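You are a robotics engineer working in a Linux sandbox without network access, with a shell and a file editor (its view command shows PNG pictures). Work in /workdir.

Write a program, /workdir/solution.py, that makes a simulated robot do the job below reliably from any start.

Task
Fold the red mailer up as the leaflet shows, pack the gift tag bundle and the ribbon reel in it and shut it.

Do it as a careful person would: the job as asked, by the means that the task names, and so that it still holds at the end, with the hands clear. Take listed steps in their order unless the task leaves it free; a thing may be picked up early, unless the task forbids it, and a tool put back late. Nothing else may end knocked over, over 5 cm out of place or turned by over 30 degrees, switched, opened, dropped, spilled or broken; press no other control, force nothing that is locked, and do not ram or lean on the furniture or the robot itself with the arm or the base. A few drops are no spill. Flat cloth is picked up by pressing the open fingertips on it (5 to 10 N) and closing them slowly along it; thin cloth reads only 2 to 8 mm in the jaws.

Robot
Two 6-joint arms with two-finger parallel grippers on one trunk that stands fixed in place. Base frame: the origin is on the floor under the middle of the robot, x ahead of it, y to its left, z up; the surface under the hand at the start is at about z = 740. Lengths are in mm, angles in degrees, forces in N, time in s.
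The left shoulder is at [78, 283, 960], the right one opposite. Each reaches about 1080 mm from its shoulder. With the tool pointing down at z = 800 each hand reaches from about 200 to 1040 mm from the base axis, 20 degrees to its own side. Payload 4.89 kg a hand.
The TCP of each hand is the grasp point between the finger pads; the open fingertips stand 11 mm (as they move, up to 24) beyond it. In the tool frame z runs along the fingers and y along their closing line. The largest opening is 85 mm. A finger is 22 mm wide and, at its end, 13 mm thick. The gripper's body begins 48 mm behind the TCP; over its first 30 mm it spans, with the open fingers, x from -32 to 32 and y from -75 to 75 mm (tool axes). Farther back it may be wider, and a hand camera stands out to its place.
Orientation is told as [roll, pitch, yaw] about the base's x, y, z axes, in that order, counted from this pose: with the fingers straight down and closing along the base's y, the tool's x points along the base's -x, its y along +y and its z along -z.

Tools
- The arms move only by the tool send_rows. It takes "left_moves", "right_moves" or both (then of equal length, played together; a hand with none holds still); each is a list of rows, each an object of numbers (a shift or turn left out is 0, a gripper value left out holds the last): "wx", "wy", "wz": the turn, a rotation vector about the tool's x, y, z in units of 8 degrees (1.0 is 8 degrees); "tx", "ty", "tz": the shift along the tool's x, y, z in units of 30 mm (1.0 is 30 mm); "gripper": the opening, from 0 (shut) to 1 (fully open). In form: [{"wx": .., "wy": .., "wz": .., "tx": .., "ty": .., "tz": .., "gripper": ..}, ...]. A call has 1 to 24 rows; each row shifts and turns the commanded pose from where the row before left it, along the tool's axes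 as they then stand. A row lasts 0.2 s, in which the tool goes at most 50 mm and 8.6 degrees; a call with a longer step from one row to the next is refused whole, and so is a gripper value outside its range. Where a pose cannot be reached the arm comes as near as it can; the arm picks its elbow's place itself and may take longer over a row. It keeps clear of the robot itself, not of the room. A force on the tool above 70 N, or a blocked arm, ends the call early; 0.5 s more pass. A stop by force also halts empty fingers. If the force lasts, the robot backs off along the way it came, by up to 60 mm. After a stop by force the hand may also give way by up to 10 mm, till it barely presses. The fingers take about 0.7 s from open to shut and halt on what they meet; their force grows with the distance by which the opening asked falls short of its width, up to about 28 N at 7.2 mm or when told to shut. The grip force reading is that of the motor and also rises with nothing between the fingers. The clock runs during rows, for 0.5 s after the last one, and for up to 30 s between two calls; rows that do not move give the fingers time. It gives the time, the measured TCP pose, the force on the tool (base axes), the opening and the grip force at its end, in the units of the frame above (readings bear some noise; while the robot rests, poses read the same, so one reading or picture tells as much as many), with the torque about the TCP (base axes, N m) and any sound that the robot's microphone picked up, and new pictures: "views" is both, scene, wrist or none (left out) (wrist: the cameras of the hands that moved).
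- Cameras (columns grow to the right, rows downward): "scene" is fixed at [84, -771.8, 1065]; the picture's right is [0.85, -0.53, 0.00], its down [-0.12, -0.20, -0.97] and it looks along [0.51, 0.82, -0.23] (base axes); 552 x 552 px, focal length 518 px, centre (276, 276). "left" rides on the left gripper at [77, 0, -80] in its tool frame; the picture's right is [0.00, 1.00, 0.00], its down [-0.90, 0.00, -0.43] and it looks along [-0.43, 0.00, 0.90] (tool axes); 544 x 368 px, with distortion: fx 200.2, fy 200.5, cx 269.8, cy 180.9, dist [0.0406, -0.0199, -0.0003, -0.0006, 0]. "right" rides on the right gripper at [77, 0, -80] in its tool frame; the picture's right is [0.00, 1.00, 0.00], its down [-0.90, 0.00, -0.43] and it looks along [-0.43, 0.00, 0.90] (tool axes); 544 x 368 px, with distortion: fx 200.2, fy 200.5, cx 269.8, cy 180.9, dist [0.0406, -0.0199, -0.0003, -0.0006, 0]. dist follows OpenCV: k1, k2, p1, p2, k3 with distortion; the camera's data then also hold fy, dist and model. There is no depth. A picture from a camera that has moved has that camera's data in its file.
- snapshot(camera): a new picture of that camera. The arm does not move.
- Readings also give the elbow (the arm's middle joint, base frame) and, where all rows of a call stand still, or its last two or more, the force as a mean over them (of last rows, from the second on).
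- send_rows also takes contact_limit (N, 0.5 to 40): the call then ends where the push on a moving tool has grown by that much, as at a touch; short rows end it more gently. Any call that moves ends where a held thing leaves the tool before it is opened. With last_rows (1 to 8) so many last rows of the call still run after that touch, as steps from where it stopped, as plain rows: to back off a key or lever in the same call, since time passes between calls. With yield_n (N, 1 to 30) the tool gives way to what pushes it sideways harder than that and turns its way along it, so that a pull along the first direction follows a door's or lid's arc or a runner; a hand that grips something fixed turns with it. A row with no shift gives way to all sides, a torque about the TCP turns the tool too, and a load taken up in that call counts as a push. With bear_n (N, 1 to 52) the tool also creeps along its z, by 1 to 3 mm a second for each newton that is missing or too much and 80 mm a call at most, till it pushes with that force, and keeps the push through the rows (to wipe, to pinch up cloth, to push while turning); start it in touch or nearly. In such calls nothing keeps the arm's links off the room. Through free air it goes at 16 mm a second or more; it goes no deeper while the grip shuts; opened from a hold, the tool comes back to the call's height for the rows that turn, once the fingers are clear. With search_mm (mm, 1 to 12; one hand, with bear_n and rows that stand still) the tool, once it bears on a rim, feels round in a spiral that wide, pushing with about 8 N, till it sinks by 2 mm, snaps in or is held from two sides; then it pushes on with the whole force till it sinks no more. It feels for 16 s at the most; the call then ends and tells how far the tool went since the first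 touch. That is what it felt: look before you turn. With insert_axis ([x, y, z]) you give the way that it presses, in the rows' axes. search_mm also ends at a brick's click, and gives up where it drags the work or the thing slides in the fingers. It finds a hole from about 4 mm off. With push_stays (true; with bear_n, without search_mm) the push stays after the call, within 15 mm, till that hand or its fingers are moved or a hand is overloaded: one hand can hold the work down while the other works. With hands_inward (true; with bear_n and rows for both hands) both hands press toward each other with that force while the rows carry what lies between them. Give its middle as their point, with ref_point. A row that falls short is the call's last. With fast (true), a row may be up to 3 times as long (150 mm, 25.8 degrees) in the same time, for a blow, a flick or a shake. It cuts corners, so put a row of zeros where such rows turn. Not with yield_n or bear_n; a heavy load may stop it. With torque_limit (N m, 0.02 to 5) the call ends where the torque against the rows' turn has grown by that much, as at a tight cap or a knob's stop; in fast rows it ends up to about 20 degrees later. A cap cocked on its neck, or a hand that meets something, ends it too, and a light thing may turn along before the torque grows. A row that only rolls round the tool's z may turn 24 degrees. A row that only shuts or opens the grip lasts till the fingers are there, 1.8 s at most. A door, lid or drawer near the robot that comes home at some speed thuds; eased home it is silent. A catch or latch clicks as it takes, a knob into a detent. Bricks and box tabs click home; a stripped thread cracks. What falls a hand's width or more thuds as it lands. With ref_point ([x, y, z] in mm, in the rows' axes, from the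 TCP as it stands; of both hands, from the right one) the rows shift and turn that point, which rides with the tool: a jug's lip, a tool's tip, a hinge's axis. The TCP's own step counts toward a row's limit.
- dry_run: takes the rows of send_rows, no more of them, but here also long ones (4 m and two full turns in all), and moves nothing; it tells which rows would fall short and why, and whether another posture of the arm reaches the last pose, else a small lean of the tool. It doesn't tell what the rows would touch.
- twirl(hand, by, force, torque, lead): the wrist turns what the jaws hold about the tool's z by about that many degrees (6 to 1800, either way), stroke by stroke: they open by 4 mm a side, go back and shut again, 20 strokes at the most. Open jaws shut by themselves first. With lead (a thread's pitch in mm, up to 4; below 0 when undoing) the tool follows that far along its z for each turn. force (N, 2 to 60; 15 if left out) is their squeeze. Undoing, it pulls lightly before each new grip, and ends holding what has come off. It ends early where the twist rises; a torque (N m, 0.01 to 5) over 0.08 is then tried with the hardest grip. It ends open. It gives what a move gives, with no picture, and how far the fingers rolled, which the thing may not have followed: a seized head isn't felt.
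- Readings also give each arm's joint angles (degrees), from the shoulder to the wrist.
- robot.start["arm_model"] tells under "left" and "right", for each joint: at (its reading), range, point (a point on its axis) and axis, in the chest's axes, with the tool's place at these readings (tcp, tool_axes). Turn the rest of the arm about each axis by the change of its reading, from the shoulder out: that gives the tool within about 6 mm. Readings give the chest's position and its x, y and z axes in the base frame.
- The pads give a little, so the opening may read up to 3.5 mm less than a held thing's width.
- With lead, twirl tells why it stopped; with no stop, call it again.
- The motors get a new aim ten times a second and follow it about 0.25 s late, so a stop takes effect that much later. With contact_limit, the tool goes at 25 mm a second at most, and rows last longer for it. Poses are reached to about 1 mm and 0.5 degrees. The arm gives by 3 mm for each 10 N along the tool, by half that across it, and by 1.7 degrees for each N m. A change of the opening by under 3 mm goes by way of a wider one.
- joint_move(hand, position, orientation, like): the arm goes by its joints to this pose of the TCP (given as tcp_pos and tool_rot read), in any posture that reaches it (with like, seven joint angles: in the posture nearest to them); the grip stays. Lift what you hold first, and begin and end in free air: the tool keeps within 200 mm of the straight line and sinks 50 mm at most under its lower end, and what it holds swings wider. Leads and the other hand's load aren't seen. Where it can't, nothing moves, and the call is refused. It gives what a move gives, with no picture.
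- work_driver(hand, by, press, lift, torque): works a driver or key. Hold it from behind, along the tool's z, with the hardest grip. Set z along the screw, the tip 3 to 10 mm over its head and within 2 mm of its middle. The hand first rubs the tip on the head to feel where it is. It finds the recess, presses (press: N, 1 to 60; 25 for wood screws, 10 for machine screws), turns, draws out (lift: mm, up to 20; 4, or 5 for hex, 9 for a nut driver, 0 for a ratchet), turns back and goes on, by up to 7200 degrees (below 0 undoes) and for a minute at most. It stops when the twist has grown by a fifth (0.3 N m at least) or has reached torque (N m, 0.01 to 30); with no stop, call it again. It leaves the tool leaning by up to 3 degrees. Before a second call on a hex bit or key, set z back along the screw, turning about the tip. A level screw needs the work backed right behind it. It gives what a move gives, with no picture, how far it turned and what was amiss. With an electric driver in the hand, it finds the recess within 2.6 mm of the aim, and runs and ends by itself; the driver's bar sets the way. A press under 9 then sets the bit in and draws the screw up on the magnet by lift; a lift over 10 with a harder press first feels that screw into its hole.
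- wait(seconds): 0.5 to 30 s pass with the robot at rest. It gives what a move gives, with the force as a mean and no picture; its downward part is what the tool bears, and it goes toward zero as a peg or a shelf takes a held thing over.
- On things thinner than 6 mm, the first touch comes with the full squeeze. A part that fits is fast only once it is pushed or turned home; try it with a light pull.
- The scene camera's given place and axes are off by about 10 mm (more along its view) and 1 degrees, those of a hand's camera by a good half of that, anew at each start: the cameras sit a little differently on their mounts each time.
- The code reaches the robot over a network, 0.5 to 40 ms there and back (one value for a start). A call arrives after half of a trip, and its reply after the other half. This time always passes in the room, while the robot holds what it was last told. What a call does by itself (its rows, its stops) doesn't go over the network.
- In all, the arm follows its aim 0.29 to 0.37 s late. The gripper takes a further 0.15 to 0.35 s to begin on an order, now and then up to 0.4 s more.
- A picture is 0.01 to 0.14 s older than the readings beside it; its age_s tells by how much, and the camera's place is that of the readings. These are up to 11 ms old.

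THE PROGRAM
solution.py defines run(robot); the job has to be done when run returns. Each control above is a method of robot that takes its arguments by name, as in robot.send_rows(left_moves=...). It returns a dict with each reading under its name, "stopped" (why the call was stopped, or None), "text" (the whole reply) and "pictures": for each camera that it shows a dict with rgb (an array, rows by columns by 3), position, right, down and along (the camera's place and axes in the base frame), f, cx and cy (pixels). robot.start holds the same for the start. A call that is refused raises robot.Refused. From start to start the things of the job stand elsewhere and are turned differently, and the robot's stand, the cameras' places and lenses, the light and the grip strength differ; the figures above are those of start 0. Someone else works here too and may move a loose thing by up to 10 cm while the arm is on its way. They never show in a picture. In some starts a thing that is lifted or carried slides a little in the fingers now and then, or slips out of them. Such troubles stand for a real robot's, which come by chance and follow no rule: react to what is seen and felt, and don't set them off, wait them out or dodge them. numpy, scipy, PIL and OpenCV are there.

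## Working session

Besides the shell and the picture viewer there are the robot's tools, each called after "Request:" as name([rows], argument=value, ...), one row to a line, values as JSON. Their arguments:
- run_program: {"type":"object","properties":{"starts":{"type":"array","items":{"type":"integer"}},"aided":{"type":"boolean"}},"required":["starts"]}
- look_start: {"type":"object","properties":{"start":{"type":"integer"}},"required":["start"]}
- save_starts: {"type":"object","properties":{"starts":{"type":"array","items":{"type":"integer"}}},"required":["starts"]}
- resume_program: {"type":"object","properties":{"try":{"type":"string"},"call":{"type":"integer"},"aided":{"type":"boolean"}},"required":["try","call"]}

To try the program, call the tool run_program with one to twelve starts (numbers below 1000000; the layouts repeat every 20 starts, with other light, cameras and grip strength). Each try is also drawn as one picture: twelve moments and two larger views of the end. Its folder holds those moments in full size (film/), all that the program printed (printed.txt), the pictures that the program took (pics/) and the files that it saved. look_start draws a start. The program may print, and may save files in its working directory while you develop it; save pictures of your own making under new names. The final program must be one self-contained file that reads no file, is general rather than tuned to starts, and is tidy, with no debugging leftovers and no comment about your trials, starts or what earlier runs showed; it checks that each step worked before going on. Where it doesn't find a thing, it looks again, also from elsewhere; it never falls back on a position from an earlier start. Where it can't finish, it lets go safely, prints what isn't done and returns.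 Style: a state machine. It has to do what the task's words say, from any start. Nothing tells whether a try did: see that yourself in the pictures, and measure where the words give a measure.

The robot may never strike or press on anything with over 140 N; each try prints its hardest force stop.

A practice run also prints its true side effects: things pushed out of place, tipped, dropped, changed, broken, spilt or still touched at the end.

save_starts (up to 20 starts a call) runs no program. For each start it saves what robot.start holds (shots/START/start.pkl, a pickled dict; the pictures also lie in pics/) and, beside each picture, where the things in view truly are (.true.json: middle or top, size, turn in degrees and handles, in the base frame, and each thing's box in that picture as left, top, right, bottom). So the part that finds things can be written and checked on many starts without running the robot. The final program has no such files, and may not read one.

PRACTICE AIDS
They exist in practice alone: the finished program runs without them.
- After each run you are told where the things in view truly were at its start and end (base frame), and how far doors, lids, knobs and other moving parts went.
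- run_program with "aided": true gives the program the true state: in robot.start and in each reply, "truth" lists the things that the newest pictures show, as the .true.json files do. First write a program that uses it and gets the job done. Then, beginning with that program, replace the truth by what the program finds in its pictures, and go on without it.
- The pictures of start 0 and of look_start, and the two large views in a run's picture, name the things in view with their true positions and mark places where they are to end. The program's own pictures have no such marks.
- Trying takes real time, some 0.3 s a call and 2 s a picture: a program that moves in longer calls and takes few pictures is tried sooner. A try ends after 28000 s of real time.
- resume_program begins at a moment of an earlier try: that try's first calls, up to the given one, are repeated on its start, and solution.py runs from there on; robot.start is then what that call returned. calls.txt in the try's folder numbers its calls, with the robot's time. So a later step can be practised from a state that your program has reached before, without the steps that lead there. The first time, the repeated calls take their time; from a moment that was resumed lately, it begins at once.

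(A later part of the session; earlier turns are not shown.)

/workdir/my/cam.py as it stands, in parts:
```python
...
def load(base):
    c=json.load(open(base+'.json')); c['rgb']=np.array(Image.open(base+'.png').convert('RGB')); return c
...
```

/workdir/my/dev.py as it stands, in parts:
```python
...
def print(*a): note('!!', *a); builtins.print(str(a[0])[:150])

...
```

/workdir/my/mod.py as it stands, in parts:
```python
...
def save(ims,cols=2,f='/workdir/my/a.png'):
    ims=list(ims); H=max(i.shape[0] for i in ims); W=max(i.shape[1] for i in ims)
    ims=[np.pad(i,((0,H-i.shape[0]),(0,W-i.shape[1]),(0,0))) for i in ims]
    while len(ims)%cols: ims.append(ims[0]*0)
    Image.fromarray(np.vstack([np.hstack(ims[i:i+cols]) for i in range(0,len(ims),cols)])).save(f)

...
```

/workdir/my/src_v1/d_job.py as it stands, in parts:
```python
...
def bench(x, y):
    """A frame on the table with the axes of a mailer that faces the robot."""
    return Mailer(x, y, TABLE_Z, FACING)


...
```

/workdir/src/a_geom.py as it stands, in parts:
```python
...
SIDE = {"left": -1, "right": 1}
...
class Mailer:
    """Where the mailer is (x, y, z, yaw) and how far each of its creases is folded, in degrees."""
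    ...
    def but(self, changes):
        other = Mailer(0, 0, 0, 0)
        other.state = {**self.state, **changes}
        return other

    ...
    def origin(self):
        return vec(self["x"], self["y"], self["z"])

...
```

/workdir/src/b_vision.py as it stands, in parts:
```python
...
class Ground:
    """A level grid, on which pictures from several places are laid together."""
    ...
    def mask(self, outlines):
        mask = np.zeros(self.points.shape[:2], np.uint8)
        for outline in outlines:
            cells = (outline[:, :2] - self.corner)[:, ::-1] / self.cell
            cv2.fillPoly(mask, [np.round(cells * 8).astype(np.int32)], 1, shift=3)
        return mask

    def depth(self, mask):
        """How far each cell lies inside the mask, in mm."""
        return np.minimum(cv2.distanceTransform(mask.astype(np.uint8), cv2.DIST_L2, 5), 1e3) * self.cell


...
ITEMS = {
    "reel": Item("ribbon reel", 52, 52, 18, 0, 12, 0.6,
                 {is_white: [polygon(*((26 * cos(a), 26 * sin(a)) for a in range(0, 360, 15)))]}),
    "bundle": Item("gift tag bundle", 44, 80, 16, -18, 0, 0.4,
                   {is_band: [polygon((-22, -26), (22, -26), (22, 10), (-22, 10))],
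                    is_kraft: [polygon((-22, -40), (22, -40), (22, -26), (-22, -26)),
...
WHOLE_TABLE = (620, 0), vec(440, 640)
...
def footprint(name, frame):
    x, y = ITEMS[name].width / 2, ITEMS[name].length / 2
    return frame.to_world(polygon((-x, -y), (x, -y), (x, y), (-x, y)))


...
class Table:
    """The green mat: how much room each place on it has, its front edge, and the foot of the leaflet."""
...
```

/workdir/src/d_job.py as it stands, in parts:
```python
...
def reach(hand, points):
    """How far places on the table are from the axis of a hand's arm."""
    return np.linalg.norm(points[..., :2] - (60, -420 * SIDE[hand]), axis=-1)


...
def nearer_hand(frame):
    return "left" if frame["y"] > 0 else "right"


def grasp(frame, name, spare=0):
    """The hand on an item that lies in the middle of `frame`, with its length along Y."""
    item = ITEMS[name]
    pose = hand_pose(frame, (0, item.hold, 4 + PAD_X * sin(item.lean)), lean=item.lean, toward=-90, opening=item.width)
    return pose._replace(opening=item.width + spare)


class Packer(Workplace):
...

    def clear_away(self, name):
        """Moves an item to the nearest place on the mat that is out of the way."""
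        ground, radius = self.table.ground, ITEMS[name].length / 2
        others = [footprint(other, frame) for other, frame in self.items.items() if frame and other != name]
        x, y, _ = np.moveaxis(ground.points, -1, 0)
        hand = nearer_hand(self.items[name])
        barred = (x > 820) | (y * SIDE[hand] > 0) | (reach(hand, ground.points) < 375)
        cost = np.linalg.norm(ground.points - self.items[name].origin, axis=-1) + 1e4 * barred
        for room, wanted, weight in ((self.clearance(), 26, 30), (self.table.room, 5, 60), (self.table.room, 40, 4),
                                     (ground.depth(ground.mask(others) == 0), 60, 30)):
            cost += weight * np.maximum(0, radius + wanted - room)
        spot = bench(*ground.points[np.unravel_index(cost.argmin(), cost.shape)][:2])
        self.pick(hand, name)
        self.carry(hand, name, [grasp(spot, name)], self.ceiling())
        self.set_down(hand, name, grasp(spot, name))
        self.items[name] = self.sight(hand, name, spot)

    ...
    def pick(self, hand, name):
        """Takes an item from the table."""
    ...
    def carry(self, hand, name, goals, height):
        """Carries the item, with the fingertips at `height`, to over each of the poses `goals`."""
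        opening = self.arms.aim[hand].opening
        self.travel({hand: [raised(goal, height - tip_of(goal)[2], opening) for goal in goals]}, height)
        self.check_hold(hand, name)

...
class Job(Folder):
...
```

```bash
cd /workdir; ./L 047_start78 94 182; ls runs/047_start78 runs/047_start78/film
```

```text
#95 230s travel<approach L(-62,-56,76.6)o35
   locate #97 moved 1.0 share 1.00 err(0.8,2.6,0.3) 
#98 233s approach<pinch L(-41,-52,31.4)o35
#99 234s grip<shut_on_card L(-40,-53,30.3)o2 back=86 front=86
#100 238s travel<sweep R(110,83,16.7)o0
#101 243s sweep<fold_ears R(72,27,14.8)o0 RBE=134 back=81
#102 244s sweep<fold_ears R(57,34,17.1)o0 RBE=158 back=75
#103 251s wait<sweep L(-40,-53,30.3)o2 R(57,34,17.1)o0
#104 253s sweep<fold_ears R(111,2,65.1)o0 RBE=91
#105 257s travel<sweep R(113,-77,26.3)o0
#106 261s sweep<fold_ears R(52,-25,31.8)o0 RFE=161
#107 268s wait<sweep L(-41,-53,30.3)o2 R(52,-25,31.8)o0
#108 270s sweep<fold_ears R(99,-39,91.1)o0 RFE=95
#109 271s grip<let_go L(-41,-53,31.5)o35
#110 272s let_go<fold_ears L(-65,-55,74.7)o35
#111 276s travel<inspect L(-124,90,244.0)o84 R(122,4,244.6)o85
   locate #113 moved 1.3 share 1.00 err(0.9,0.9,0.6) 
== fold_ears left at call 113
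#114 280s travel<approach R(64,-53,72.6)o35
   locate #116 moved 0.7 share 1.00 err(0.3,1.1,0.7) 
#117 283s approach<pinch R(43,-52,33.5)o35
#118 284s grip<shut_on_card R(42,-53,32.5)o2 M[429, 0, 741, -89, 0]
#119 288s travel<sweep L(-109,86,10.4)o0
#120 293s sweep<fold_ears L(-77,21,18.3)o0 back=81 LBE=118
#121 295s sweep<fold_ears L(-57,29,18.8)o0 F(-1.1,-0.1,0.8) back=78 LBE=154
#122 301s wait<sweep L(-56,29,18.7)o0 R(43,-53,32.6)o2
#123 304s sweep<fold_ears L(-112,-1,68.3)o0 LBE=90
#124 308s travel<sweep L(-108,-82,33.4)o0
#125 312s sweep<fold_ears L(-90,-53,30.4)o0 F(-39.3,-7.0,8.0) LFE=80 front=92 M[433, -33, 741, -104, 0]
#126 318s wait<sweep L(-90,-53,30.4)o0 F(-37.7,-8.2,7.6) R(34,-50,32.3)o7 F(35.6,8.6,0.9)
#127 320s sweep<fold_ears L(-112,-41,86.9)o0 F(-0.3,1.1,-1.0) LFE=46 front=86 M[428, -9, 742, -89, 0]
#128 322s grip<let_go R(34,-53,33.9)o35
#129 323s let_go<fold_ears R(57,-56,78.4)o35
#130 328s travel<inspect L(-128,95,239.4)o85 R(118,-6,244.9)o85
   locate #132 moved 9.7 share 1.00 err(0.2,1.7,-0.1) LFE:84/46
== roll_side right at call 132
#133 332s travel<approach L(-61,-55,74.7)o35
   locate #135 moved 0.3 share 1.00 err(0.6,1.3,-0.0) LFE:84/46
#136 334s approach<pinch L(-42,-51,32.4)o35
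#137 336s grip<shut_on_card L(-40,-53,31.3)o2 M[430, -8, 741, -89, 0]
#138 340s travel<crease_inner R(217,-29,46.2)o0
   locate #140 moved 2.9 share 1.00 err(-0.0,0.8,0.6) LFE:84/46
#141 341s pry<raise_panel R(214,-26,22.4)o0
#142 344s feel<pry R(213,-28,-0.3)o0 STOP
#143 346s pry<raise_panel R(209,-28,-0.4)o0 F(3.2,0.1,0.0)
#144 347s pry<raise_panel R(213,-27,-0.5)o0
#145 350s pry<raise_panel R(196,-26,35.2)o0 F(4.3,-0.2,3.2) RI=27 RT=15 M[430, -6, 741, -89, 0]
#146 351s pry<raise_panel R(212,-27,16.0)o0 RI=9 RT=0 M[430, -8, 741, -89, 0]
#147 356s raise_panel<crease_inner R(115,-28,8.5)o0 F(-0.6,0.2,1.3) RI=156 RT=16
#148 358s raise_panel<crease_inner R(115,-28,8.5)o0 F(-0.4,0.2,1.5)
#149 360s crease_inner<roll_side R(182,-26,76.3)o0 RI=87 RT=4
#150 364s travel<lift_outer R(139,-9,28.4)o36
#151 366s grip<shut_on_card R(140,-8,27.1)o2 RI=91
#152 370s lift_outer<roll_side R(129,-10,50.8)o2 F(-0.7,1.5,-0.5) RI=82 RO=23
#153 372s grip<let_go R(130,-10,52.6)o30
#154 372s let_go<lift_outer R(114,-10,93.7)o30 F(-1.9,0.2,0.5)
#155 376s travel<turn_side_in R(139,-1,36.2)o85
#156 379s turn_side_in<roll_side R(52,-5,72.6)o85 RO=84
#157 381s turn_side_in<roll_side R(65,-4,63.2)o50 RBE=93
#158 386s turn_side_in<roll_side R(77,-4,27.2)o10 F(-5.2,-1.9,3.4) RBE=90 RI=128 RT=46 RO=90 RFE=90
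#159 387s click_tab<roll_side R(75,-1,26.6)o14 F(-3.5,0.7,-0.6) STOP:stopped in row 4 (right hand): the held thing left the tool; the commanded pose is now the measured one RI=125 RT=42 M[429, -11, 74
#160 388s click_tab<roll_side R(75,3,25.1)o12 STOP:stopped in row 4 (right hand): the held thing left the tool; the commanded pose is now the measured one RI=130 RT=40
#161 390s click_tab<roll_side R(77,10,26.0)o11 F(0.2,1.7,-0.5) STOP:stopped in row 5 (right hand): the held thing left the tool; the commanded pose is now the measured one RI=128 RT=44 M[432, -10, 742
#162 392s click_tab<roll_side R(77,24,22.7)o10 F(-1.7,-1.9,3.2) RT=47 M[436, -9, 741, -87, 0]
#163 394s grip<click_tab L(-42,-55,33.0)o35 back=79
#164 396s click_tab<roll_side R(79,25,21.4)o6 RT=53 M[437, -7, 742, -88, 1]
#165 398s click_tab<roll_side R(79,24,21.1)o6 F(0.4,-0.2,9.4) RI=125 RT=55
#166 400s click_tab<roll_side R(78,25,18.1)o6 F(1.4,0.1,17.4)
#167 401s click_tab<roll_side R(79,25,16.6)o6 F(0.6,2.3,30.5) RI=121 RT=59
#168 403s click_tab<roll_side R(78,24,15.8)o6 F(2.2,1.9,35.5) back=81 RI=114 RT=66
#169 404s click_tab<roll_side R(78,24,15.3)o6 F(2.0,2.9,40.9) RI=107 RT=73
#170 406s click_tab<roll_side R(79,23,14.0)o6 F(1.6,1.7,46.2) RI=95 RT=86
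#171 407s click_tab<roll_side R(79,23,13.7)o6 F(3.7,0.8,50.5) [heard: click] back=83 RI=92 RT=88
#172 409s click_tab<roll_side R(79,23,20.0)o6 M[439, -6, 746, -88, 2]
#173 410s grip<click_tab R(78,22,20.6)o26 lid=-0 M[438, -6, 741, -88, 0]
#174 411s click_tab<roll_side L(-63,-61,76.9)o35 R(79,-26,71.1)o26
#175 415s travel<inspect L(-116,88,245.2)o85 R(127,-11,243.4)o85 front=84
   locate #177 moved 8.7 share 1.00 err(0.1,1.3,-0.2) LFE:84/46 RFE:95/89 RT:92/87
== roll_side left at call 177
#178 419s travel<approach R(63,-58,73.2)o35
   locate #180 moved 0.8 share 0.99 err(-0.3,1.0,-0.1) LFE:84/46 RFE:95/89
#181 422s approach<pinch R(40,-50,32.4)o35
#182 423s grip<shut_on_card R(40,-53,31.4)o2 front=86 M[441, -6, 741, -88, 0]
runs/047_start78:
calls.txt
film
film.png
log.pkl
log.txt
pics
printed.txt
solution.py
states.pkl

runs/047_start78/film:
00_0s.png
01_29s.png
02_57s.png
03_106s.png
04_135s.png
05_188s.png
06_243s.png
07_304s.png
08_379s.png
09_529s.png
10_659s.png
11_808s.png
```

```bash
cd /workdir; ./L 047_start65 355 420; echo ------; ./L 047_start71 300 400
```

```text
#355 771s wait<sweep L(-45,40,118.2)o0 R(41,65,145.9)o2 LT=88
#356 773s sweep<fold_wing L(-102,13,172.5)o0 LW=94
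#357 774s grip<let_go R(41,65,147.2)o40
#358 775s let_go<fold_wing R(82,70,204.5)o40
#359 781s travel<inspect L(-124,80,242.4)o85 R(127,8,243.3)o85
   locate #361 moved 4.3 share 0.99 err(-1.5,1.5,-0.2) LFE:82/89 LBE:84/89 LW:89/94 RBE:97/89
== crease_flap at call 361
#362 784s travel<approach L(-101,1,88.7)o55
   locate #364 moved 1.7 share 0.98 err(-0.8,1.4,0.6) LFE:82/89 LBE:84/89 LW:89/94 RBE:97/89
#365 787s approach<hold_box L(-89,0,60.0)o55
#366 789s press<hold_box L(-88,1,54.3)o57 F(-0.5,-1.5,17.3)
#367 792s travel<crease_flap R(-2,67,173.7)o50
#368 794s grip<shut_on_card R(-3,67,170.1)o2 lid=2 M[366, 5, 741, -94, 0] REEL[386, -40, 751, -154, 0]
#369 799s crease_flap R(-4,86,154.7)o2 F(-2.4,-1.7,-0.4) lid=-17 flap=86 M[368, 4, 741, -94, 0] BUN[374, 15, 750, 1, 0] REEL[388, -41, 751, -153, 0]
#370 800s crease_flap R(-3,88,153.4)o2 F(-2.2,-1.7,-0.7) flap=91
#371 804s wait<crease_flap L(-89,-1,54.0)o57 F(-0.1,-0.7,21.0) R(-3,88,153.3)o2 F(-2.7,-2.0,0.0)
#372 807s crease_flap R(-3,77,164.6)o2 F(-1.8,-0.3,-0.3) lid=-9 flap=50
#373 808s grip<let_go R(-3,77,166.0)o30 lid=-7
#374 810s let_go<crease_flap R(-3,49,207.4)o30
== lower_lid at call 374
#375 814s travel<lower_lid R(9,114,129.0)o24
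#376 819s lower_lid R(10,-19,90.3)o24 lid=67 back=91
#377 821s lower_lid R(10,-19,90.3)o24
#378 824s lower_lid R(9,48,174.6)o24 lid=38
   locate #380 moved 3.2 share 0.99 err(0.8,0.3,0.6) LFE:82/89 LBE:84/90 LW:89/94 RBE:97/89
== tuck_flap at call 380
#381 827s travel<tuck_flap R(13,-47,163.5)o24
#382 833s tuck_flap R(12,-51,100.7)o24 F(1.8,-3.1,1.3) lid=55 back=90 flap=92
#383 837s tuck_flap R(12,-56,66.6)o24 lid=79 back=84
#384 838s tuck_flap R(12,-80,74.3)o24
#385 840s travel<press_lid R(10,-25,109.7)o36
#386 843s press_lid<tuck_flap R(11,-26,61.8)o36 lid=94 flap=85
#387 844s feel<press_lid R(11,-26,55.5)o36 F(0.5,-0.2,3.2) lid=98 flap=81
#388 865s wait<press_lid L(-90,-1,53.6)o57 F(-0.5,0.1,20.9) R(11,-26,55.5)o36 F(0.5,0.1,3.4)
#389 868s press_lid<tuck_flap R(12,-26,109.9)o36
#390 873s wait<press_lid L(-90,-1,53.6)o57 F(-0.5,-0.1,20.9) R(12,-26,109.8)o36
#391 874s ease_off<travel L(-90,-1,54.5)o55 STOP:stopped in row 3 (left hand): the held thing left the tool; the commanded pose is now the measured one
#392 876s ease_off<travel L(-90,-1,64.8)o55
#393 878s travel<inspect L(-125,81,129.6)o86 R(127,8,129.9)o85 RI=92
   locate #395 moved 1.6 share 0.99 err(-0.5,0.9,0.8) lid:90/98 flap:107/81 LFE:82/89 LBE:84/89 LW:89/94 RBE:97/89
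#396 881s withdraw L(-136,84,246.1)o86
#397 883s withdraw R(134,0,245.0)o85
!! The mailer is packed and shut.
TRUE LW=94 LBE=89 LI=92 LT=88 LO=90 lid=98 back=84 flap=81 LFE=89 RI=92 RW=93 front=86 RO=90 RFE=89 RT=87 RBE=89
------
#302 676s travel<approach L(-101,-1,86.6)o55
   locate #304 moved 0.6 share 0.98 err(0.2,0.2,-0.2) RFE:97/89
#305 678s approach<hold_box L(-87,1,61.0)o55
#306 680s press<hold_box L(-87,2,55.0)o57 F(-0.4,-1.8,16.8)
#307 683s travel<crease_flap R(1,68,175.9)o50
#308 685s grip<shut_on_card R(1,68,173.1)o2
#309 690s crease_flap R(-1,89,153.9)o2 F(1.4,-0.8,1.9) lid=-21 flap=91 M[393, 1, 742, -88, 1] REEL[418, -37, 752, 176, 1]
#310 691s crease_flap R(-1,90,152.4)o2 F(0.2,-1.7,0.7) flap=94 BUN[395, 13, 750, 6, 0]
#311 696s wait<crease_flap L(-87,2,54.8)o57 F(-2.1,-0.8,21.5) R(-1,91,152.4)o2 F(0.6,-2.4,-0.1)
#312 698s crease_flap R(1,79,165.7)o2 F(2.3,0.9,3.6) lid=-12 flap=53
#313 700s grip<let_go R(0,79,166.8)o30 lid=-10
#314 701s let_go<crease_flap R(1,51,205.5)o30 F(-0.6,-0.6,1.2)
== lower_lid at call 314
#315 705s travel<lower_lid R(11,115,129.4)o24
#316 710s lower_lid R(13,-19,91.2)o24 back=91 lid=67
#317 712s lower_lid R(13,-19,91.2)o24
#318 716s lower_lid R(13,48,173.5)o24 lid=37
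   locate #320 moved 1.2 share 0.99 err(0.9,0.0,-0.2) RFE:97/89
== tuck_flap at call 320
#321 719s travel<tuck_flap R(13,-48,164.8)o24
#322 724s tuck_flap R(12,-51,98.6)o24 F(1.5,-2.6,1.3) LT=88 lid=52 flap=100
#323 728s tuck_flap R(12,-57,63.9)o24 F(0.6,-2.8,0.9) lid=72 flap=107
#324 729s tuck_flap R(13,-83,71.4)o24 flap=100
#325 731s travel<press_lid R(11,-25,107.4)o36
#326 734s press_lid<tuck_flap R(11,-27,62.6)o36 lid=87 flap=92
#327 736s feel<press_lid R(10,-27,56.1)o36 lid=92 flap=88
#328 756s wait<press_lid L(-87,1,54.4)o57 F(-0.8,-0.0,20.9) R(10,-27,56.1)o36
#329 759s press_lid<tuck_flap R(9,-28,110.9)o36
#330 764s wait<press_lid L(-87,1,54.4)o57 F(-0.7,-0.1,20.9) R(8,-28,110.8)o36
#331 765s ease_off<travel L(-88,1,55.0)o55 F(-0.4,-1.1,2.4) STOP:stopped in row 3 (left hand): the held thing left the tool; the commanded pose is now the measured one
#332 767s ease_off<travel L(-87,2,66.0)o55
#333 769s travel<inspect L(-116,91,130.7)o85 R(124,-7,131.9)o85
   locate #335 moved 1.9 share 1.00 err(0.1,0.0,0.3) RFE:97/89
#336 772s withdraw L(-126,97,243.8)o85 F(0.6,-1.2,-1.0)
#337 774s withdraw R(129,-15,243.0)o85
!! The mailer is packed and shut.
TRUE RI=93 RT=87 RO=90 LI=92 RBE=89 LT=88 RFE=89 LBE=89 LO=90 back=91 front=86 lid=92 LFE=90 RW=96 LW=93 flap=88
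```

View /workdir/runs/047_start65/film.png

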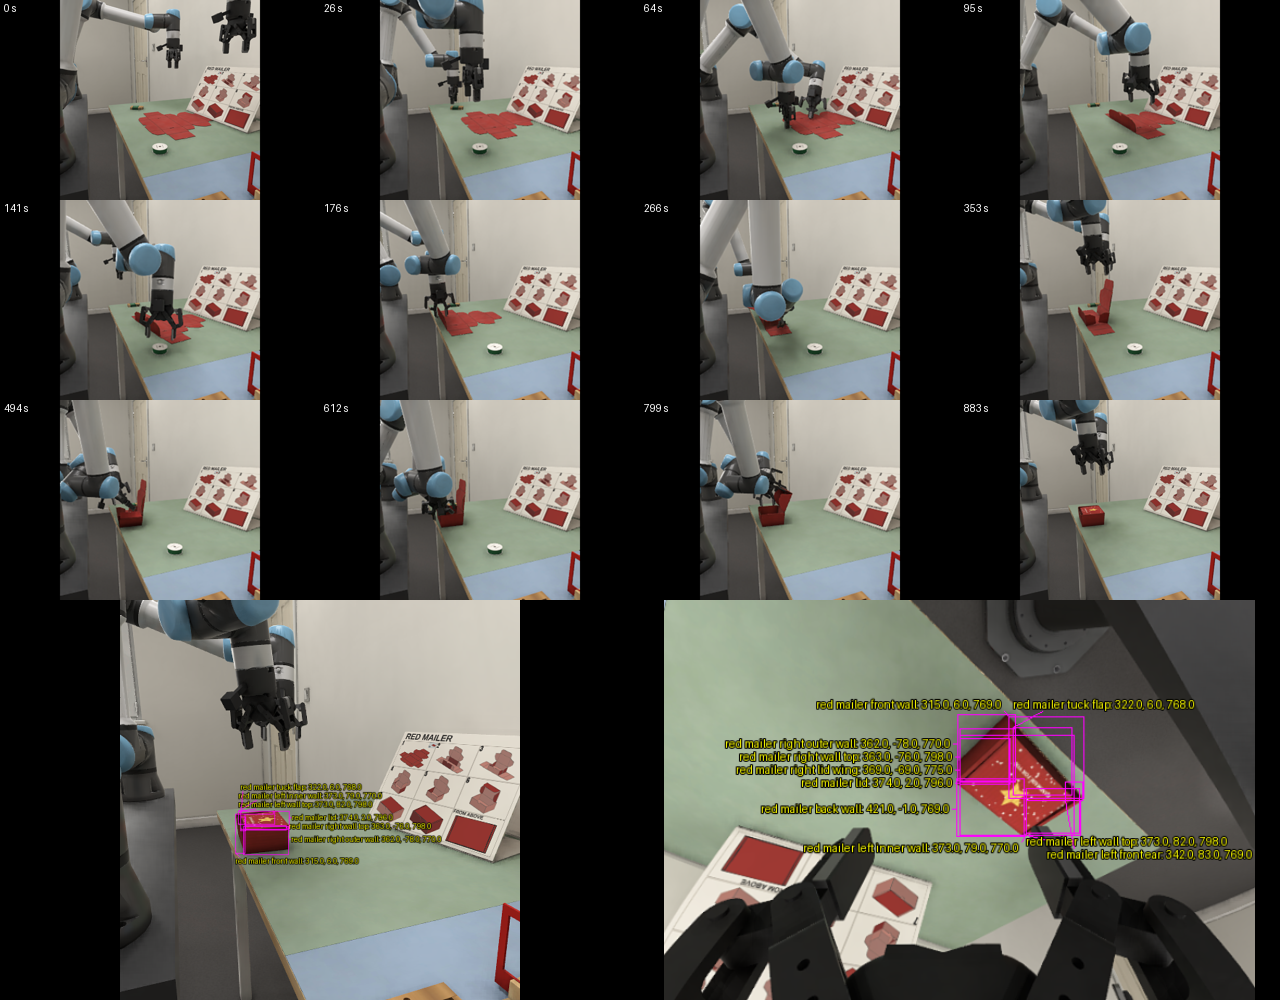

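```bash
cd /workdir; cat runs/047_start65/printed.txt | cut -c1-600 | tail -20; ls shots | head -30; python3 - <<'E'
import json,glob
f=sorted(glob.glob('/workdir/shots/0/pics/*.true.json')+glob.glob('/workdir/shots/0/*.true.json'))
print(f)
d=json.load(open(f[0]))
for t in (d if isinstance(d,list) else d.get('things',d)): print(str(t)[:400])
E
```

```text
The mailer is packed and shut.
0
1
10
11
12
13
14
15
16
17
18
19
2
3
4
5
6
7
8
9
['/workdir/shots/0/pics/000_left.true.json', '/workdir/shots/0/pics/000_right.true.json', '/workdir/shots/0/pics/000_scene.true.json']
{'name': 'red mailer', 'centre': [680.0, 227.0, 742.0], 'size': [161.0, 102.0, 2.0], 'yaw': -99.0, 'tilt': 0, 'foot_top_z': [740.0, 743.0], 'box': [156, 174, 250, 234]}
{'name': 'gift tag bundle', 'centre': [520.0, 401.0, 748.0], 'size': [80.0, 44.0, 16.0], 'yaw': 109.0, 'tilt': 0, 'foot_top_z': [740.0, 756.0], 'box': [275, 93, 336, 140]}
{'name': 'red mailer inside', 'top': [684.0, 227.0, 743.0], 'size': [122.0, 76.0], 'yaw': -99.0}
{'name': 'ribbon reel', 'centre': [642.0, -355.0, 749.0], 'size': [52.0, 52.0, 18.0], 'yaw': 62.0, 'tilt': 0, 'foot_top_z': [740.0, 758.0]}
{'name': 'red mailer left front ear', 'centre': [618.0, 338.0, 742.0], 'handles': [[625.0, 354.0, 742.0]], 'moves': 'turns', 'axis': [0.99, -0.15, 0.01], 'pivot': [613.0, 317.0, 741.0], 'now': -0.0, 'shut_open': [90.0, 0.0], 'box': [249, 158, 280, 190]}
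{'name': 'red mailer front wall', 'centre': [602.0, 239.0, 741.0], 'moves': 'turns', 'axis': [0.15, 0.99, 0.0], 'pivot': [630.0, 235.0, 742.0], 'now': 0.0, 'shut_open': [90.0, 0.0], 'box': [154, 141, 254, 187]}
{'name': 'red mailer left outer wall', 'centre': [697.0, 335.0, 742.0], 'moves': 'turns', 'axis': [0.99, -0.15, 0.01], 'pivot': [692.0, 307.0, 742.0], 'now': -0.0, 'shut_open': [90.0, 0.0], 'box': [244, 187, 282, 238]}
{'name': 'red mailer left wall top', 'centre': [701.0, 366.0, 742.0], 'moves': 'turns', 'axis': [0.99, -0.15, 0.01], 'pivot': [701.0, 363.0, 742.0], 'now': -0.0, 'shut_open': [90.0, 0.0], 'box': [273, 193, 285, 236]}
{'name': 'red mailer left inner wall', 'centre': [706.0, 396.0, 742.0], 'handles': [[709.0, 416.0, 742.0]], 'moves': 'turns', 'axis': [0.99, -0.15, 0.01], 'pivot': [702.0, 368.0, 742.0], 'now': -0.0, 'shut_open': [90.0, 0.0], 'box': [275, 193, 314, 239]}
{'name': 'red mailer left back ear', 'centre': [772.0, 315.0, 743.0], 'handles': [[771.0, 332.0, 743.0]], 'moves': 'turns', 'axis': [0.99, -0.15, 0.01], 'pivot': [771.0, 293.0, 743.0], 'now': 0.0, 'shut_open': [90.0, 0.0], 'box': [240, 233, 266, 255]}
{'name': 'red mailer right front ear', 'centre': [588.0, 140.0, 741.0], 'handles': [[589.0, 122.0, 741.0]], 'moves': 'turns', 'axis': [-0.99, 0.15, -0.01], 'pivot': [589.0, 162.0, 741.0], 'now': 0.1, 'shut_open': [90.0, 0.0], 'box': [125, 140, 157, 173]}
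{'name': 'red mailer back wall', 'centre': [759.0, 215.0, 742.0], 'moves': 'turns', 'axis': [-0.15, -0.99, 0.0], 'pivot': [730.0, 220.0, 742.0], 'now': 0.1, 'shut_open': [90.0, 0.0], 'box': [160, 223, 243, 255]}
{'name': 'red mailer right inner wall', 'centre': [654.0, 59.0, 742.0], 'handles': [[651.0, 39.0, 741.0]], 'moves': 'turns', 'axis': [-0.99, 0.15, -0.01], 'pivot': [658.0, 86.0, 742.0], 'now': -0.0, 'shut_open': [90.0, 0.0], 'box': [83, 166, 126, 218]}
{'name': 'red mailer right outer wall', 'centre': [663.0, 119.0, 742.0], 'moves': 'turns', 'axis': [-0.99, 0.15, -0.01], 'pivot': [668.0, 147.0, 742.0], 'now': -0.0, 'shut_open': [90.0, 0.0], 'box': [119, 168, 160, 223]}
{'name': 'red mailer right wall top', 'centre': [659.0, 89.0, 742.0], 'moves': 'turns', 'axis': [-0.99, 0.15, -0.01], 'pivot': [659.0, 91.0, 742.0], 'now': -0.0, 'shut_open': [90.0, 0.0], 'box': [117, 169, 128, 218]}
{'name': 'red mailer left lid wing', 'centre': [851.0, 296.0, 743.0], 'handles': [[865.0, 314.0, 743.0]], 'moves': 'turns', 'axis': [0.99, -0.15, 0.01], 'pivot': [846.0, 275.0, 743.0], 'now': -0.0, 'shut_open': [90.0, 0.0], 'box': [233, 255, 258, 286]}
```

```bash
cd /workdir; cat my/mock.py | head -120; cat my/t5.py; cat my/mod.py; cat my/layouts.py | head -30
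```

```text
exec(open('/workdir/my/check.py').read()); exec(open('/workdir/my/layouts.py').read())
import sys
EDGE=dict(zip(range(10),(442,346,394,442,394,294,442,494,294,446))); BACK=dict(zip(range(10),(426,378,422,490,462,434,462,414,454,442)))
EDGE.update({10:366,11:370,12:350,13:394,14:394,15:446,16:438,17:438,18:350,19:422})
class MArms(Arms):
    def __init__(s,job):
        s.job=job; s.aim={'left':Pose(vec(560,351,982),DOWN,85.),'right':Pose(vec(559,-46,1057),DOWN,85.)}; s.pressing=set(); s.sounds=''; s.laden=None
        s.q={h:ik(h,s.aim[h])[0] for h in HANDS}; s.C={h:cloud(h,s.aim[h],s.q[h]) for h in HANDS}; s.bad={}; s.o={}
    def pose(s,h): return s.aim[h]
    def opening(s,h): return s.o.get(h,2)
    def force(s,h): return -5*s.job.fr.axes[:,1] if hasattr(s.job,'fr') else np.zeros(3)
    def sync(s,h): pass
    def wait(s,t): pass
    def feel(s,h,shift,limit=0,step=0):
        d=min(-shift[2],max(0,tip_of(s.aim[h])[2]-740)); s.move({h:raised(s.aim[h],-d)})
    def note(s,k,v,extra=''):
        f=sys._getframe(2)
        while f.f_code.co_name in('move','go','travel','grip','feel','ease_off','press'): f=f.f_back
        k=f'{s.job.st}/{f.f_code.co_name}:{k}'
        if k not in s.bad or v<s.bad[k][0]: s.bad[k]=(v,extra)
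    def move(s,paths,step=45,spin=8,hold=0,**o):
        P=s.plan(paths,max(step,45),max(spin,16)); s.sounds+='click'
        for i in range(1,len(next(iter(P.values())))):
            for h in P:
                p=P[h][i]; s.aim[h]=p; q,e=ik(h,p,s.q[h]); s.q[h]=q; s.C[h]=c=cloud(h,p,q)
                if e>1: s.note(h[0]+'IK',-e)
                if margin(h,q)<8: s.note(h[0]+'lim',margin(h,q),np.round(q).astype(int).tolist())
                if min(abs(q[4]),180-abs(q[4]))<20: s.note(h[0]+'sing',min(abs(q[4]),180-abs(q[4])))
                g=leaf_gap(c,s.job.table.back)
                if g[0]<25 and abs(p.position[1])<330: s.note(h[0]+'leaf',g[0],g[1])
                low=(c[0][:,2]-c[0][:,3])[-60:].min()-740
                if low<50: s.note(h[0]+'low',low)
                tr=(np.linalg.norm(c[0][:,:2],axis=1)-c[0][:,3]).min()
                if tr<0: s.note(h[0]+'trunk',tr)
            g=arm_gap(*s.C.values())
            if g[0]<20: s.note('ARMS',g[0],g[1])
class T: pass
class MJob(Job):
    def views(s,hands=HANDS): return []
    def locate(s,v,c=()): return 0
    def sight(s,hand,name,spot): s.travel({hand: hand_pose(spot, (0, 50, 110), opening=WIDEST)}); return spot
    def pick(s,h,name): s.arms.o={h:ITEMS[name].width for h in HANDS}; s.cur=s.items[name]; return super().pick(h,name)
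    def map_table(s,v): pass
    def set_down(s,h,n,g): super().set_down(h,n,g); s.arms.o={}; s.cur=Mailer(*(tip_of(g._replace(opening=44))[:2]),740,-90)
    def push_reel(s,h): super().push_reel(h); s.cur=Mailer(*s.mailer.to_world((*REEL_PLACE,0)),-90)
    def pry(s,h,f,l,b): s.fr=f; super().pry(h,f,l,b); del s.fr; return True
    def hold_box(s):
        try: super().hold_box()
        except Trouble: pass
def mock(n,pose=None,until=None,edge=None,table=None):
    global find_item
    j=MJob.__new__(MJob); x,y,yaw=pose or LAY[n]; j.mailer=Mailer(x,y,740,yaw); j.locked=set(); j.packed=set(); j.doubted=[]; j.st='survey'
    find_item=lambda *a: j.cur
    t=j.table=T(); t.edge=edge or EDGE[n]; t.back=t.edge+BACK.get(n,400); t.ground=Ground(*WHOLE_TABLE,4,740); X,Y,_=np.moveaxis(t.ground.points,-1,0)
    Tr=truth(n); j.items={k:Mailer(*Tr[i.title]['centre'][:2],740,FACING+(wrap(2*Tr[i.title]['yaw'])/2 if k=='bundle' else 0)) for k,i in ITEMS.items()}
    t.room=t.ground.depth((X>t.edge)&(X<t.back)&(Y>min(-360,j.items['reel']['y']-30))&(Y<max(390,j.items['bundle']['y']+50)))
    t.snag=lambda m: None
    if table: j.table=table
    j.arms=MArms(j); j.overview(); frame=bench(*j.mailer.to_world((0,50,0))[:2])
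    for x,y,camera,lean in ((125,-10,-90,10),(110,-20,-10,0)): j.arms.go({hand: hand_pose(frame,(x*s,y,160),heading(hand,camera),lean,90,WIDEST) for hand,s in SIDE.items()})
    o=''
    for i in range(30):
        st=j.next_state()
        if not st or st[0]==until: break
        j.st=st[0]+(st[1][0] if len(st)>1 else ''); j.step(*st)
        if st[0]=='clear_away': o+=f" {st[1]}>{j.items[st[1]].origin[:2].round().astype(int).tolist()}"
    print(n,LAY[n] if not pose else pose,o,'|',' '.join(f'{k}={v:.0f}{e}' for k,(v,e) in j.arms.bad.items()),flush=True)
exec(open('/workdir/my/mod.py').read()); exec(open('my/mock.py').read())
for d,n in [('runs/041_start40',40),('runs/012_start25',25)]:
    fs=sorted(f for f in glob.glob(d+'/pics/*.png') if 'scene' not in f and '000_' not in f)[:4]
    V=[view(f) for f in fs]; m=Mailer(*LAY[n%20][:2],740,LAY[n%20][2])
    t=Table(V,list(m.outlines().values()))
    if n==25: t.edge=294
    mock(n%20,until='raise_wing',table=t)
import glob,os,sys,json
import numpy as np
from PIL import Image
np.set_printoptions(precision=2,suppress=True,linewidth=200)
exec(compile(''.join(open(f).read() for f in sorted(glob.glob('/workdir/src/[a-d]_*.py'))),'src','exec'))
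def pic(base):
    base=base[:-4] if base.endswith('.png') else base
    c=json.load(open(base+'.json')); c['rgb']=np.array(Image.open(base+'.png').convert('RGB')); return c
def view(f,mounts=None):
    h='left' if 'left' in os.path.basename(f) else 'right'
    return View(h,pic(f),np.array(mounts[h]) if mounts else np.zeros(6))
def overlay(v,m,s=2):
    im=cv2.resize(np.clip(v.rgb,0,255).astype(np.uint8),None,fx=s,fy=s,interpolation=cv2.INTER_CUBIC)
    p,ok=v.project(edges(m)[0])
    for q in p[ok]: cv2.circle(im,tuple(np.round((q+.5)*s-.5).astype(int).tolist()),1,(0,255,255),-1)
    return im
def save(ims,cols=2,f='/workdir/my/a.png'):
    ims=list(ims); H=max(i.shape[0] for i in ims); W=max(i.shape[1] for i in ims)
    ims=[np.pad(i,((0,H-i.shape[0]),(0,W-i.shape[1]),(0,0))) for i in ims]
    while len(ims)%cols: ims.append(ims[0]*0)
    Image.fromarray(np.vstack([np.hstack(ims[i:i+cols]) for i in range(0,len(ims),cols)])).save(f)

def truth(s):
    T={}
    for f in glob.glob(f'/workdir/shots/{s%20}/pics/*.true.json'):
        d=json.load(open(f)); d=d if isinstance(d,list) else d.get('things') or d.get('truth')
        T.update({t['name']:t for t in d})
    return T
def u8(a): return np.clip(a,0,255).astype(np.uint8)
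LAY=[(680,227,-99),(554,-49,-155),(540,-125,-148),(682,-59,-132),(585,80,-175),(514,-97,-88),(631,94,0),(718,35,-174),(459,-51,-72),(620,6,-116),(511,-78,-152),(485,-163,-96),(420,60,-35),(589,-81,-153),(536,14,-55),(592,114,-73),(563,-152,-59),(630,-1,-81),(515,26,-136),(547,45,152)]
```

```bash
cd /workdir; cat > my/t8.py <<'E'
exec(open('/workdir/my/mod.py').read())
import pickle,zlib
M=lambda s: s and Mailer(0,0,0,0).but(s)
ims=[]
for d in sys.argv[1:]:
  for dd in sorted(glob.glob('/workdir/runs/'+d+'*')):
    for S in pickle.load(open(dd+'/states.pkl','rb')):
        if S[0].startswith('clear_away'):
            sv=pickle.loads(zlib.decompress(S[2]))['job']; name=S[0].split()[1]
            j=Job.__new__(Job); j.mailer=M(sv['mailer']); j.items={k:M(v) for k,v in sv['items'].items()}
            t=j.table=Table.__new__(Table); t.edge,t.back,t.room,t.foot=(*sv['table'],None)[:4]; t.room=t.room.astype(float); t.ground=g=Ground(*WHOLE_TABLE,4,740)
            class E(Exception): pass
            hand=nearer_hand(j.items[name])
            spot=j.parking(hand,name)
            cell=tuple(np.round((spot.origin[:2]-g.corner)/4).astype(int)); c=j.clearance(); r=ITEMS[name].length/2
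            print(dd[-11:],name,j.items[name].origin[:2].round(),'>',spot.origin[:2],'clear',round(c[cell]-r),'room',round(t.room[cell]-r),'reach',round(reach(hand,spot.origin)))
            im=np.zeros((*c.shape,3),np.uint8); im[t.room>0]=(90,130,90); im[c==0]=(160,60,60)
            im[g.mask([footprint(k,v) for k,v in j.items.items() if v])>0]=255; im[g.mask([footprint(name,spot)])>0]=(0,255,255)
            ims.append(im[::-1,::-1])
save(ims,4)
E
python3 - <<'E'
import re
p='/workdir/src/d_job.py'; s=open(p).read()
a=s.index('    def clear_away(self, name):'); b=s.index('        self.pick(hand, name)\n        self.carry(hand, name, [grasp(spot')
s=s[:a]+'''    def parking(self, hand, name):
        """The nearest place on the mat where an item is out of the way and the hand can get at it."""
        ground, radius, clearance = self.table.ground, ITEMS[name].length / 2, self.clearance()
        others = [footprint(other, frame) for other, frame in self.items.items() if frame and other != name]
        x, y, _ = np.moveaxis(ground.points, -1, 0)
        cost = np.linalg.norm(ground.points - self.items[name].origin, axis=-1) + 1e5 * ((x > 850) | (y * SIDE[hand] > 0))
        for room, wanted, weight in ((clearance, radius + 20, 300), (clearance, radius + 28, 20),
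                                     (self.table.room, radius, 100), (self.table.room, radius + 40, 4),
                                     (reach(hand, ground.points), 375 if ITEMS[name].lean else 335, 100),
                                     (ground.depth(ground.mask(others) == 0), radius + 60, 30)):
            cost += weight * np.maximum(0, wanted - room)
        return bench(*ground.points[np.unravel_index(cost.argmin(), cost.shape)][:2])

    def clear_away(self, name):
        hand = nearer_hand(self.items[name])
        spot = self.parking(hand, name)
'''+s[b:]
open(p,'w').write(s)
E
python3 my/t8.py 041 042 047
```

```text
041_start40 bundle [519. 398.] > [496. 408.] clear 28 room 12 reach 436
041_start48 reel [ 447. -265.] > [ 436. -296.] clear 29 room 114 reach 396
041_start48 bundle [399. 185.] > [400. 296.] clear 28 room 48 reach 362
042_start60 bundle [519. 398.] > [500. 428.] clear 28 room 12 reach 440
042_start65 bundle [453. 212.] > [452. 296.] clear 28 room 48 reach 411
042_start70 bundle [576. 167.] > [608. 232.] clear 29 room 60 reach 579
042_start71 bundle [564.  98.] > [640. 212.] clear 29 room 84 reach 616
042_start72 bundle [369. 266.] > [384. 332.] clear 28 room 12 reach 336
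042_start73 bundle [492.  80.] > [492. 296.] clear 28 room 48 reach 449
042_start75 reel [ 549. -259.] > [ 548. -280.] clear 28 room 155 reach 508
042_start75 bundle [399. 152.] > [800. 316.] clear 28 room 24 reach 747
042_start76 bundle [636. 242.] > [636. 296.] clear 28 room 48 reach 589
042_start77 reel [ 582. -250.] > [ 580. -284.] clear 30 room 62 reach 537
042_start79 reel [ 624. -136.] > [ 688. -228.] clear 29 room 64 reach 657
047_start60 bundle [519. 398.] > [500. 428.] clear 28 room 12 reach 440
047_start65 bundle [453. 212.] > [452. 296.] clear 28 room 48 reach 411
047_start65 reel [ 396. -355.] > [ 436. -380.] clear 31 room 66 reach 378
047_start71 bundle [564.  98.] > [640. 212.] clear 29 room 84 reach 616
```

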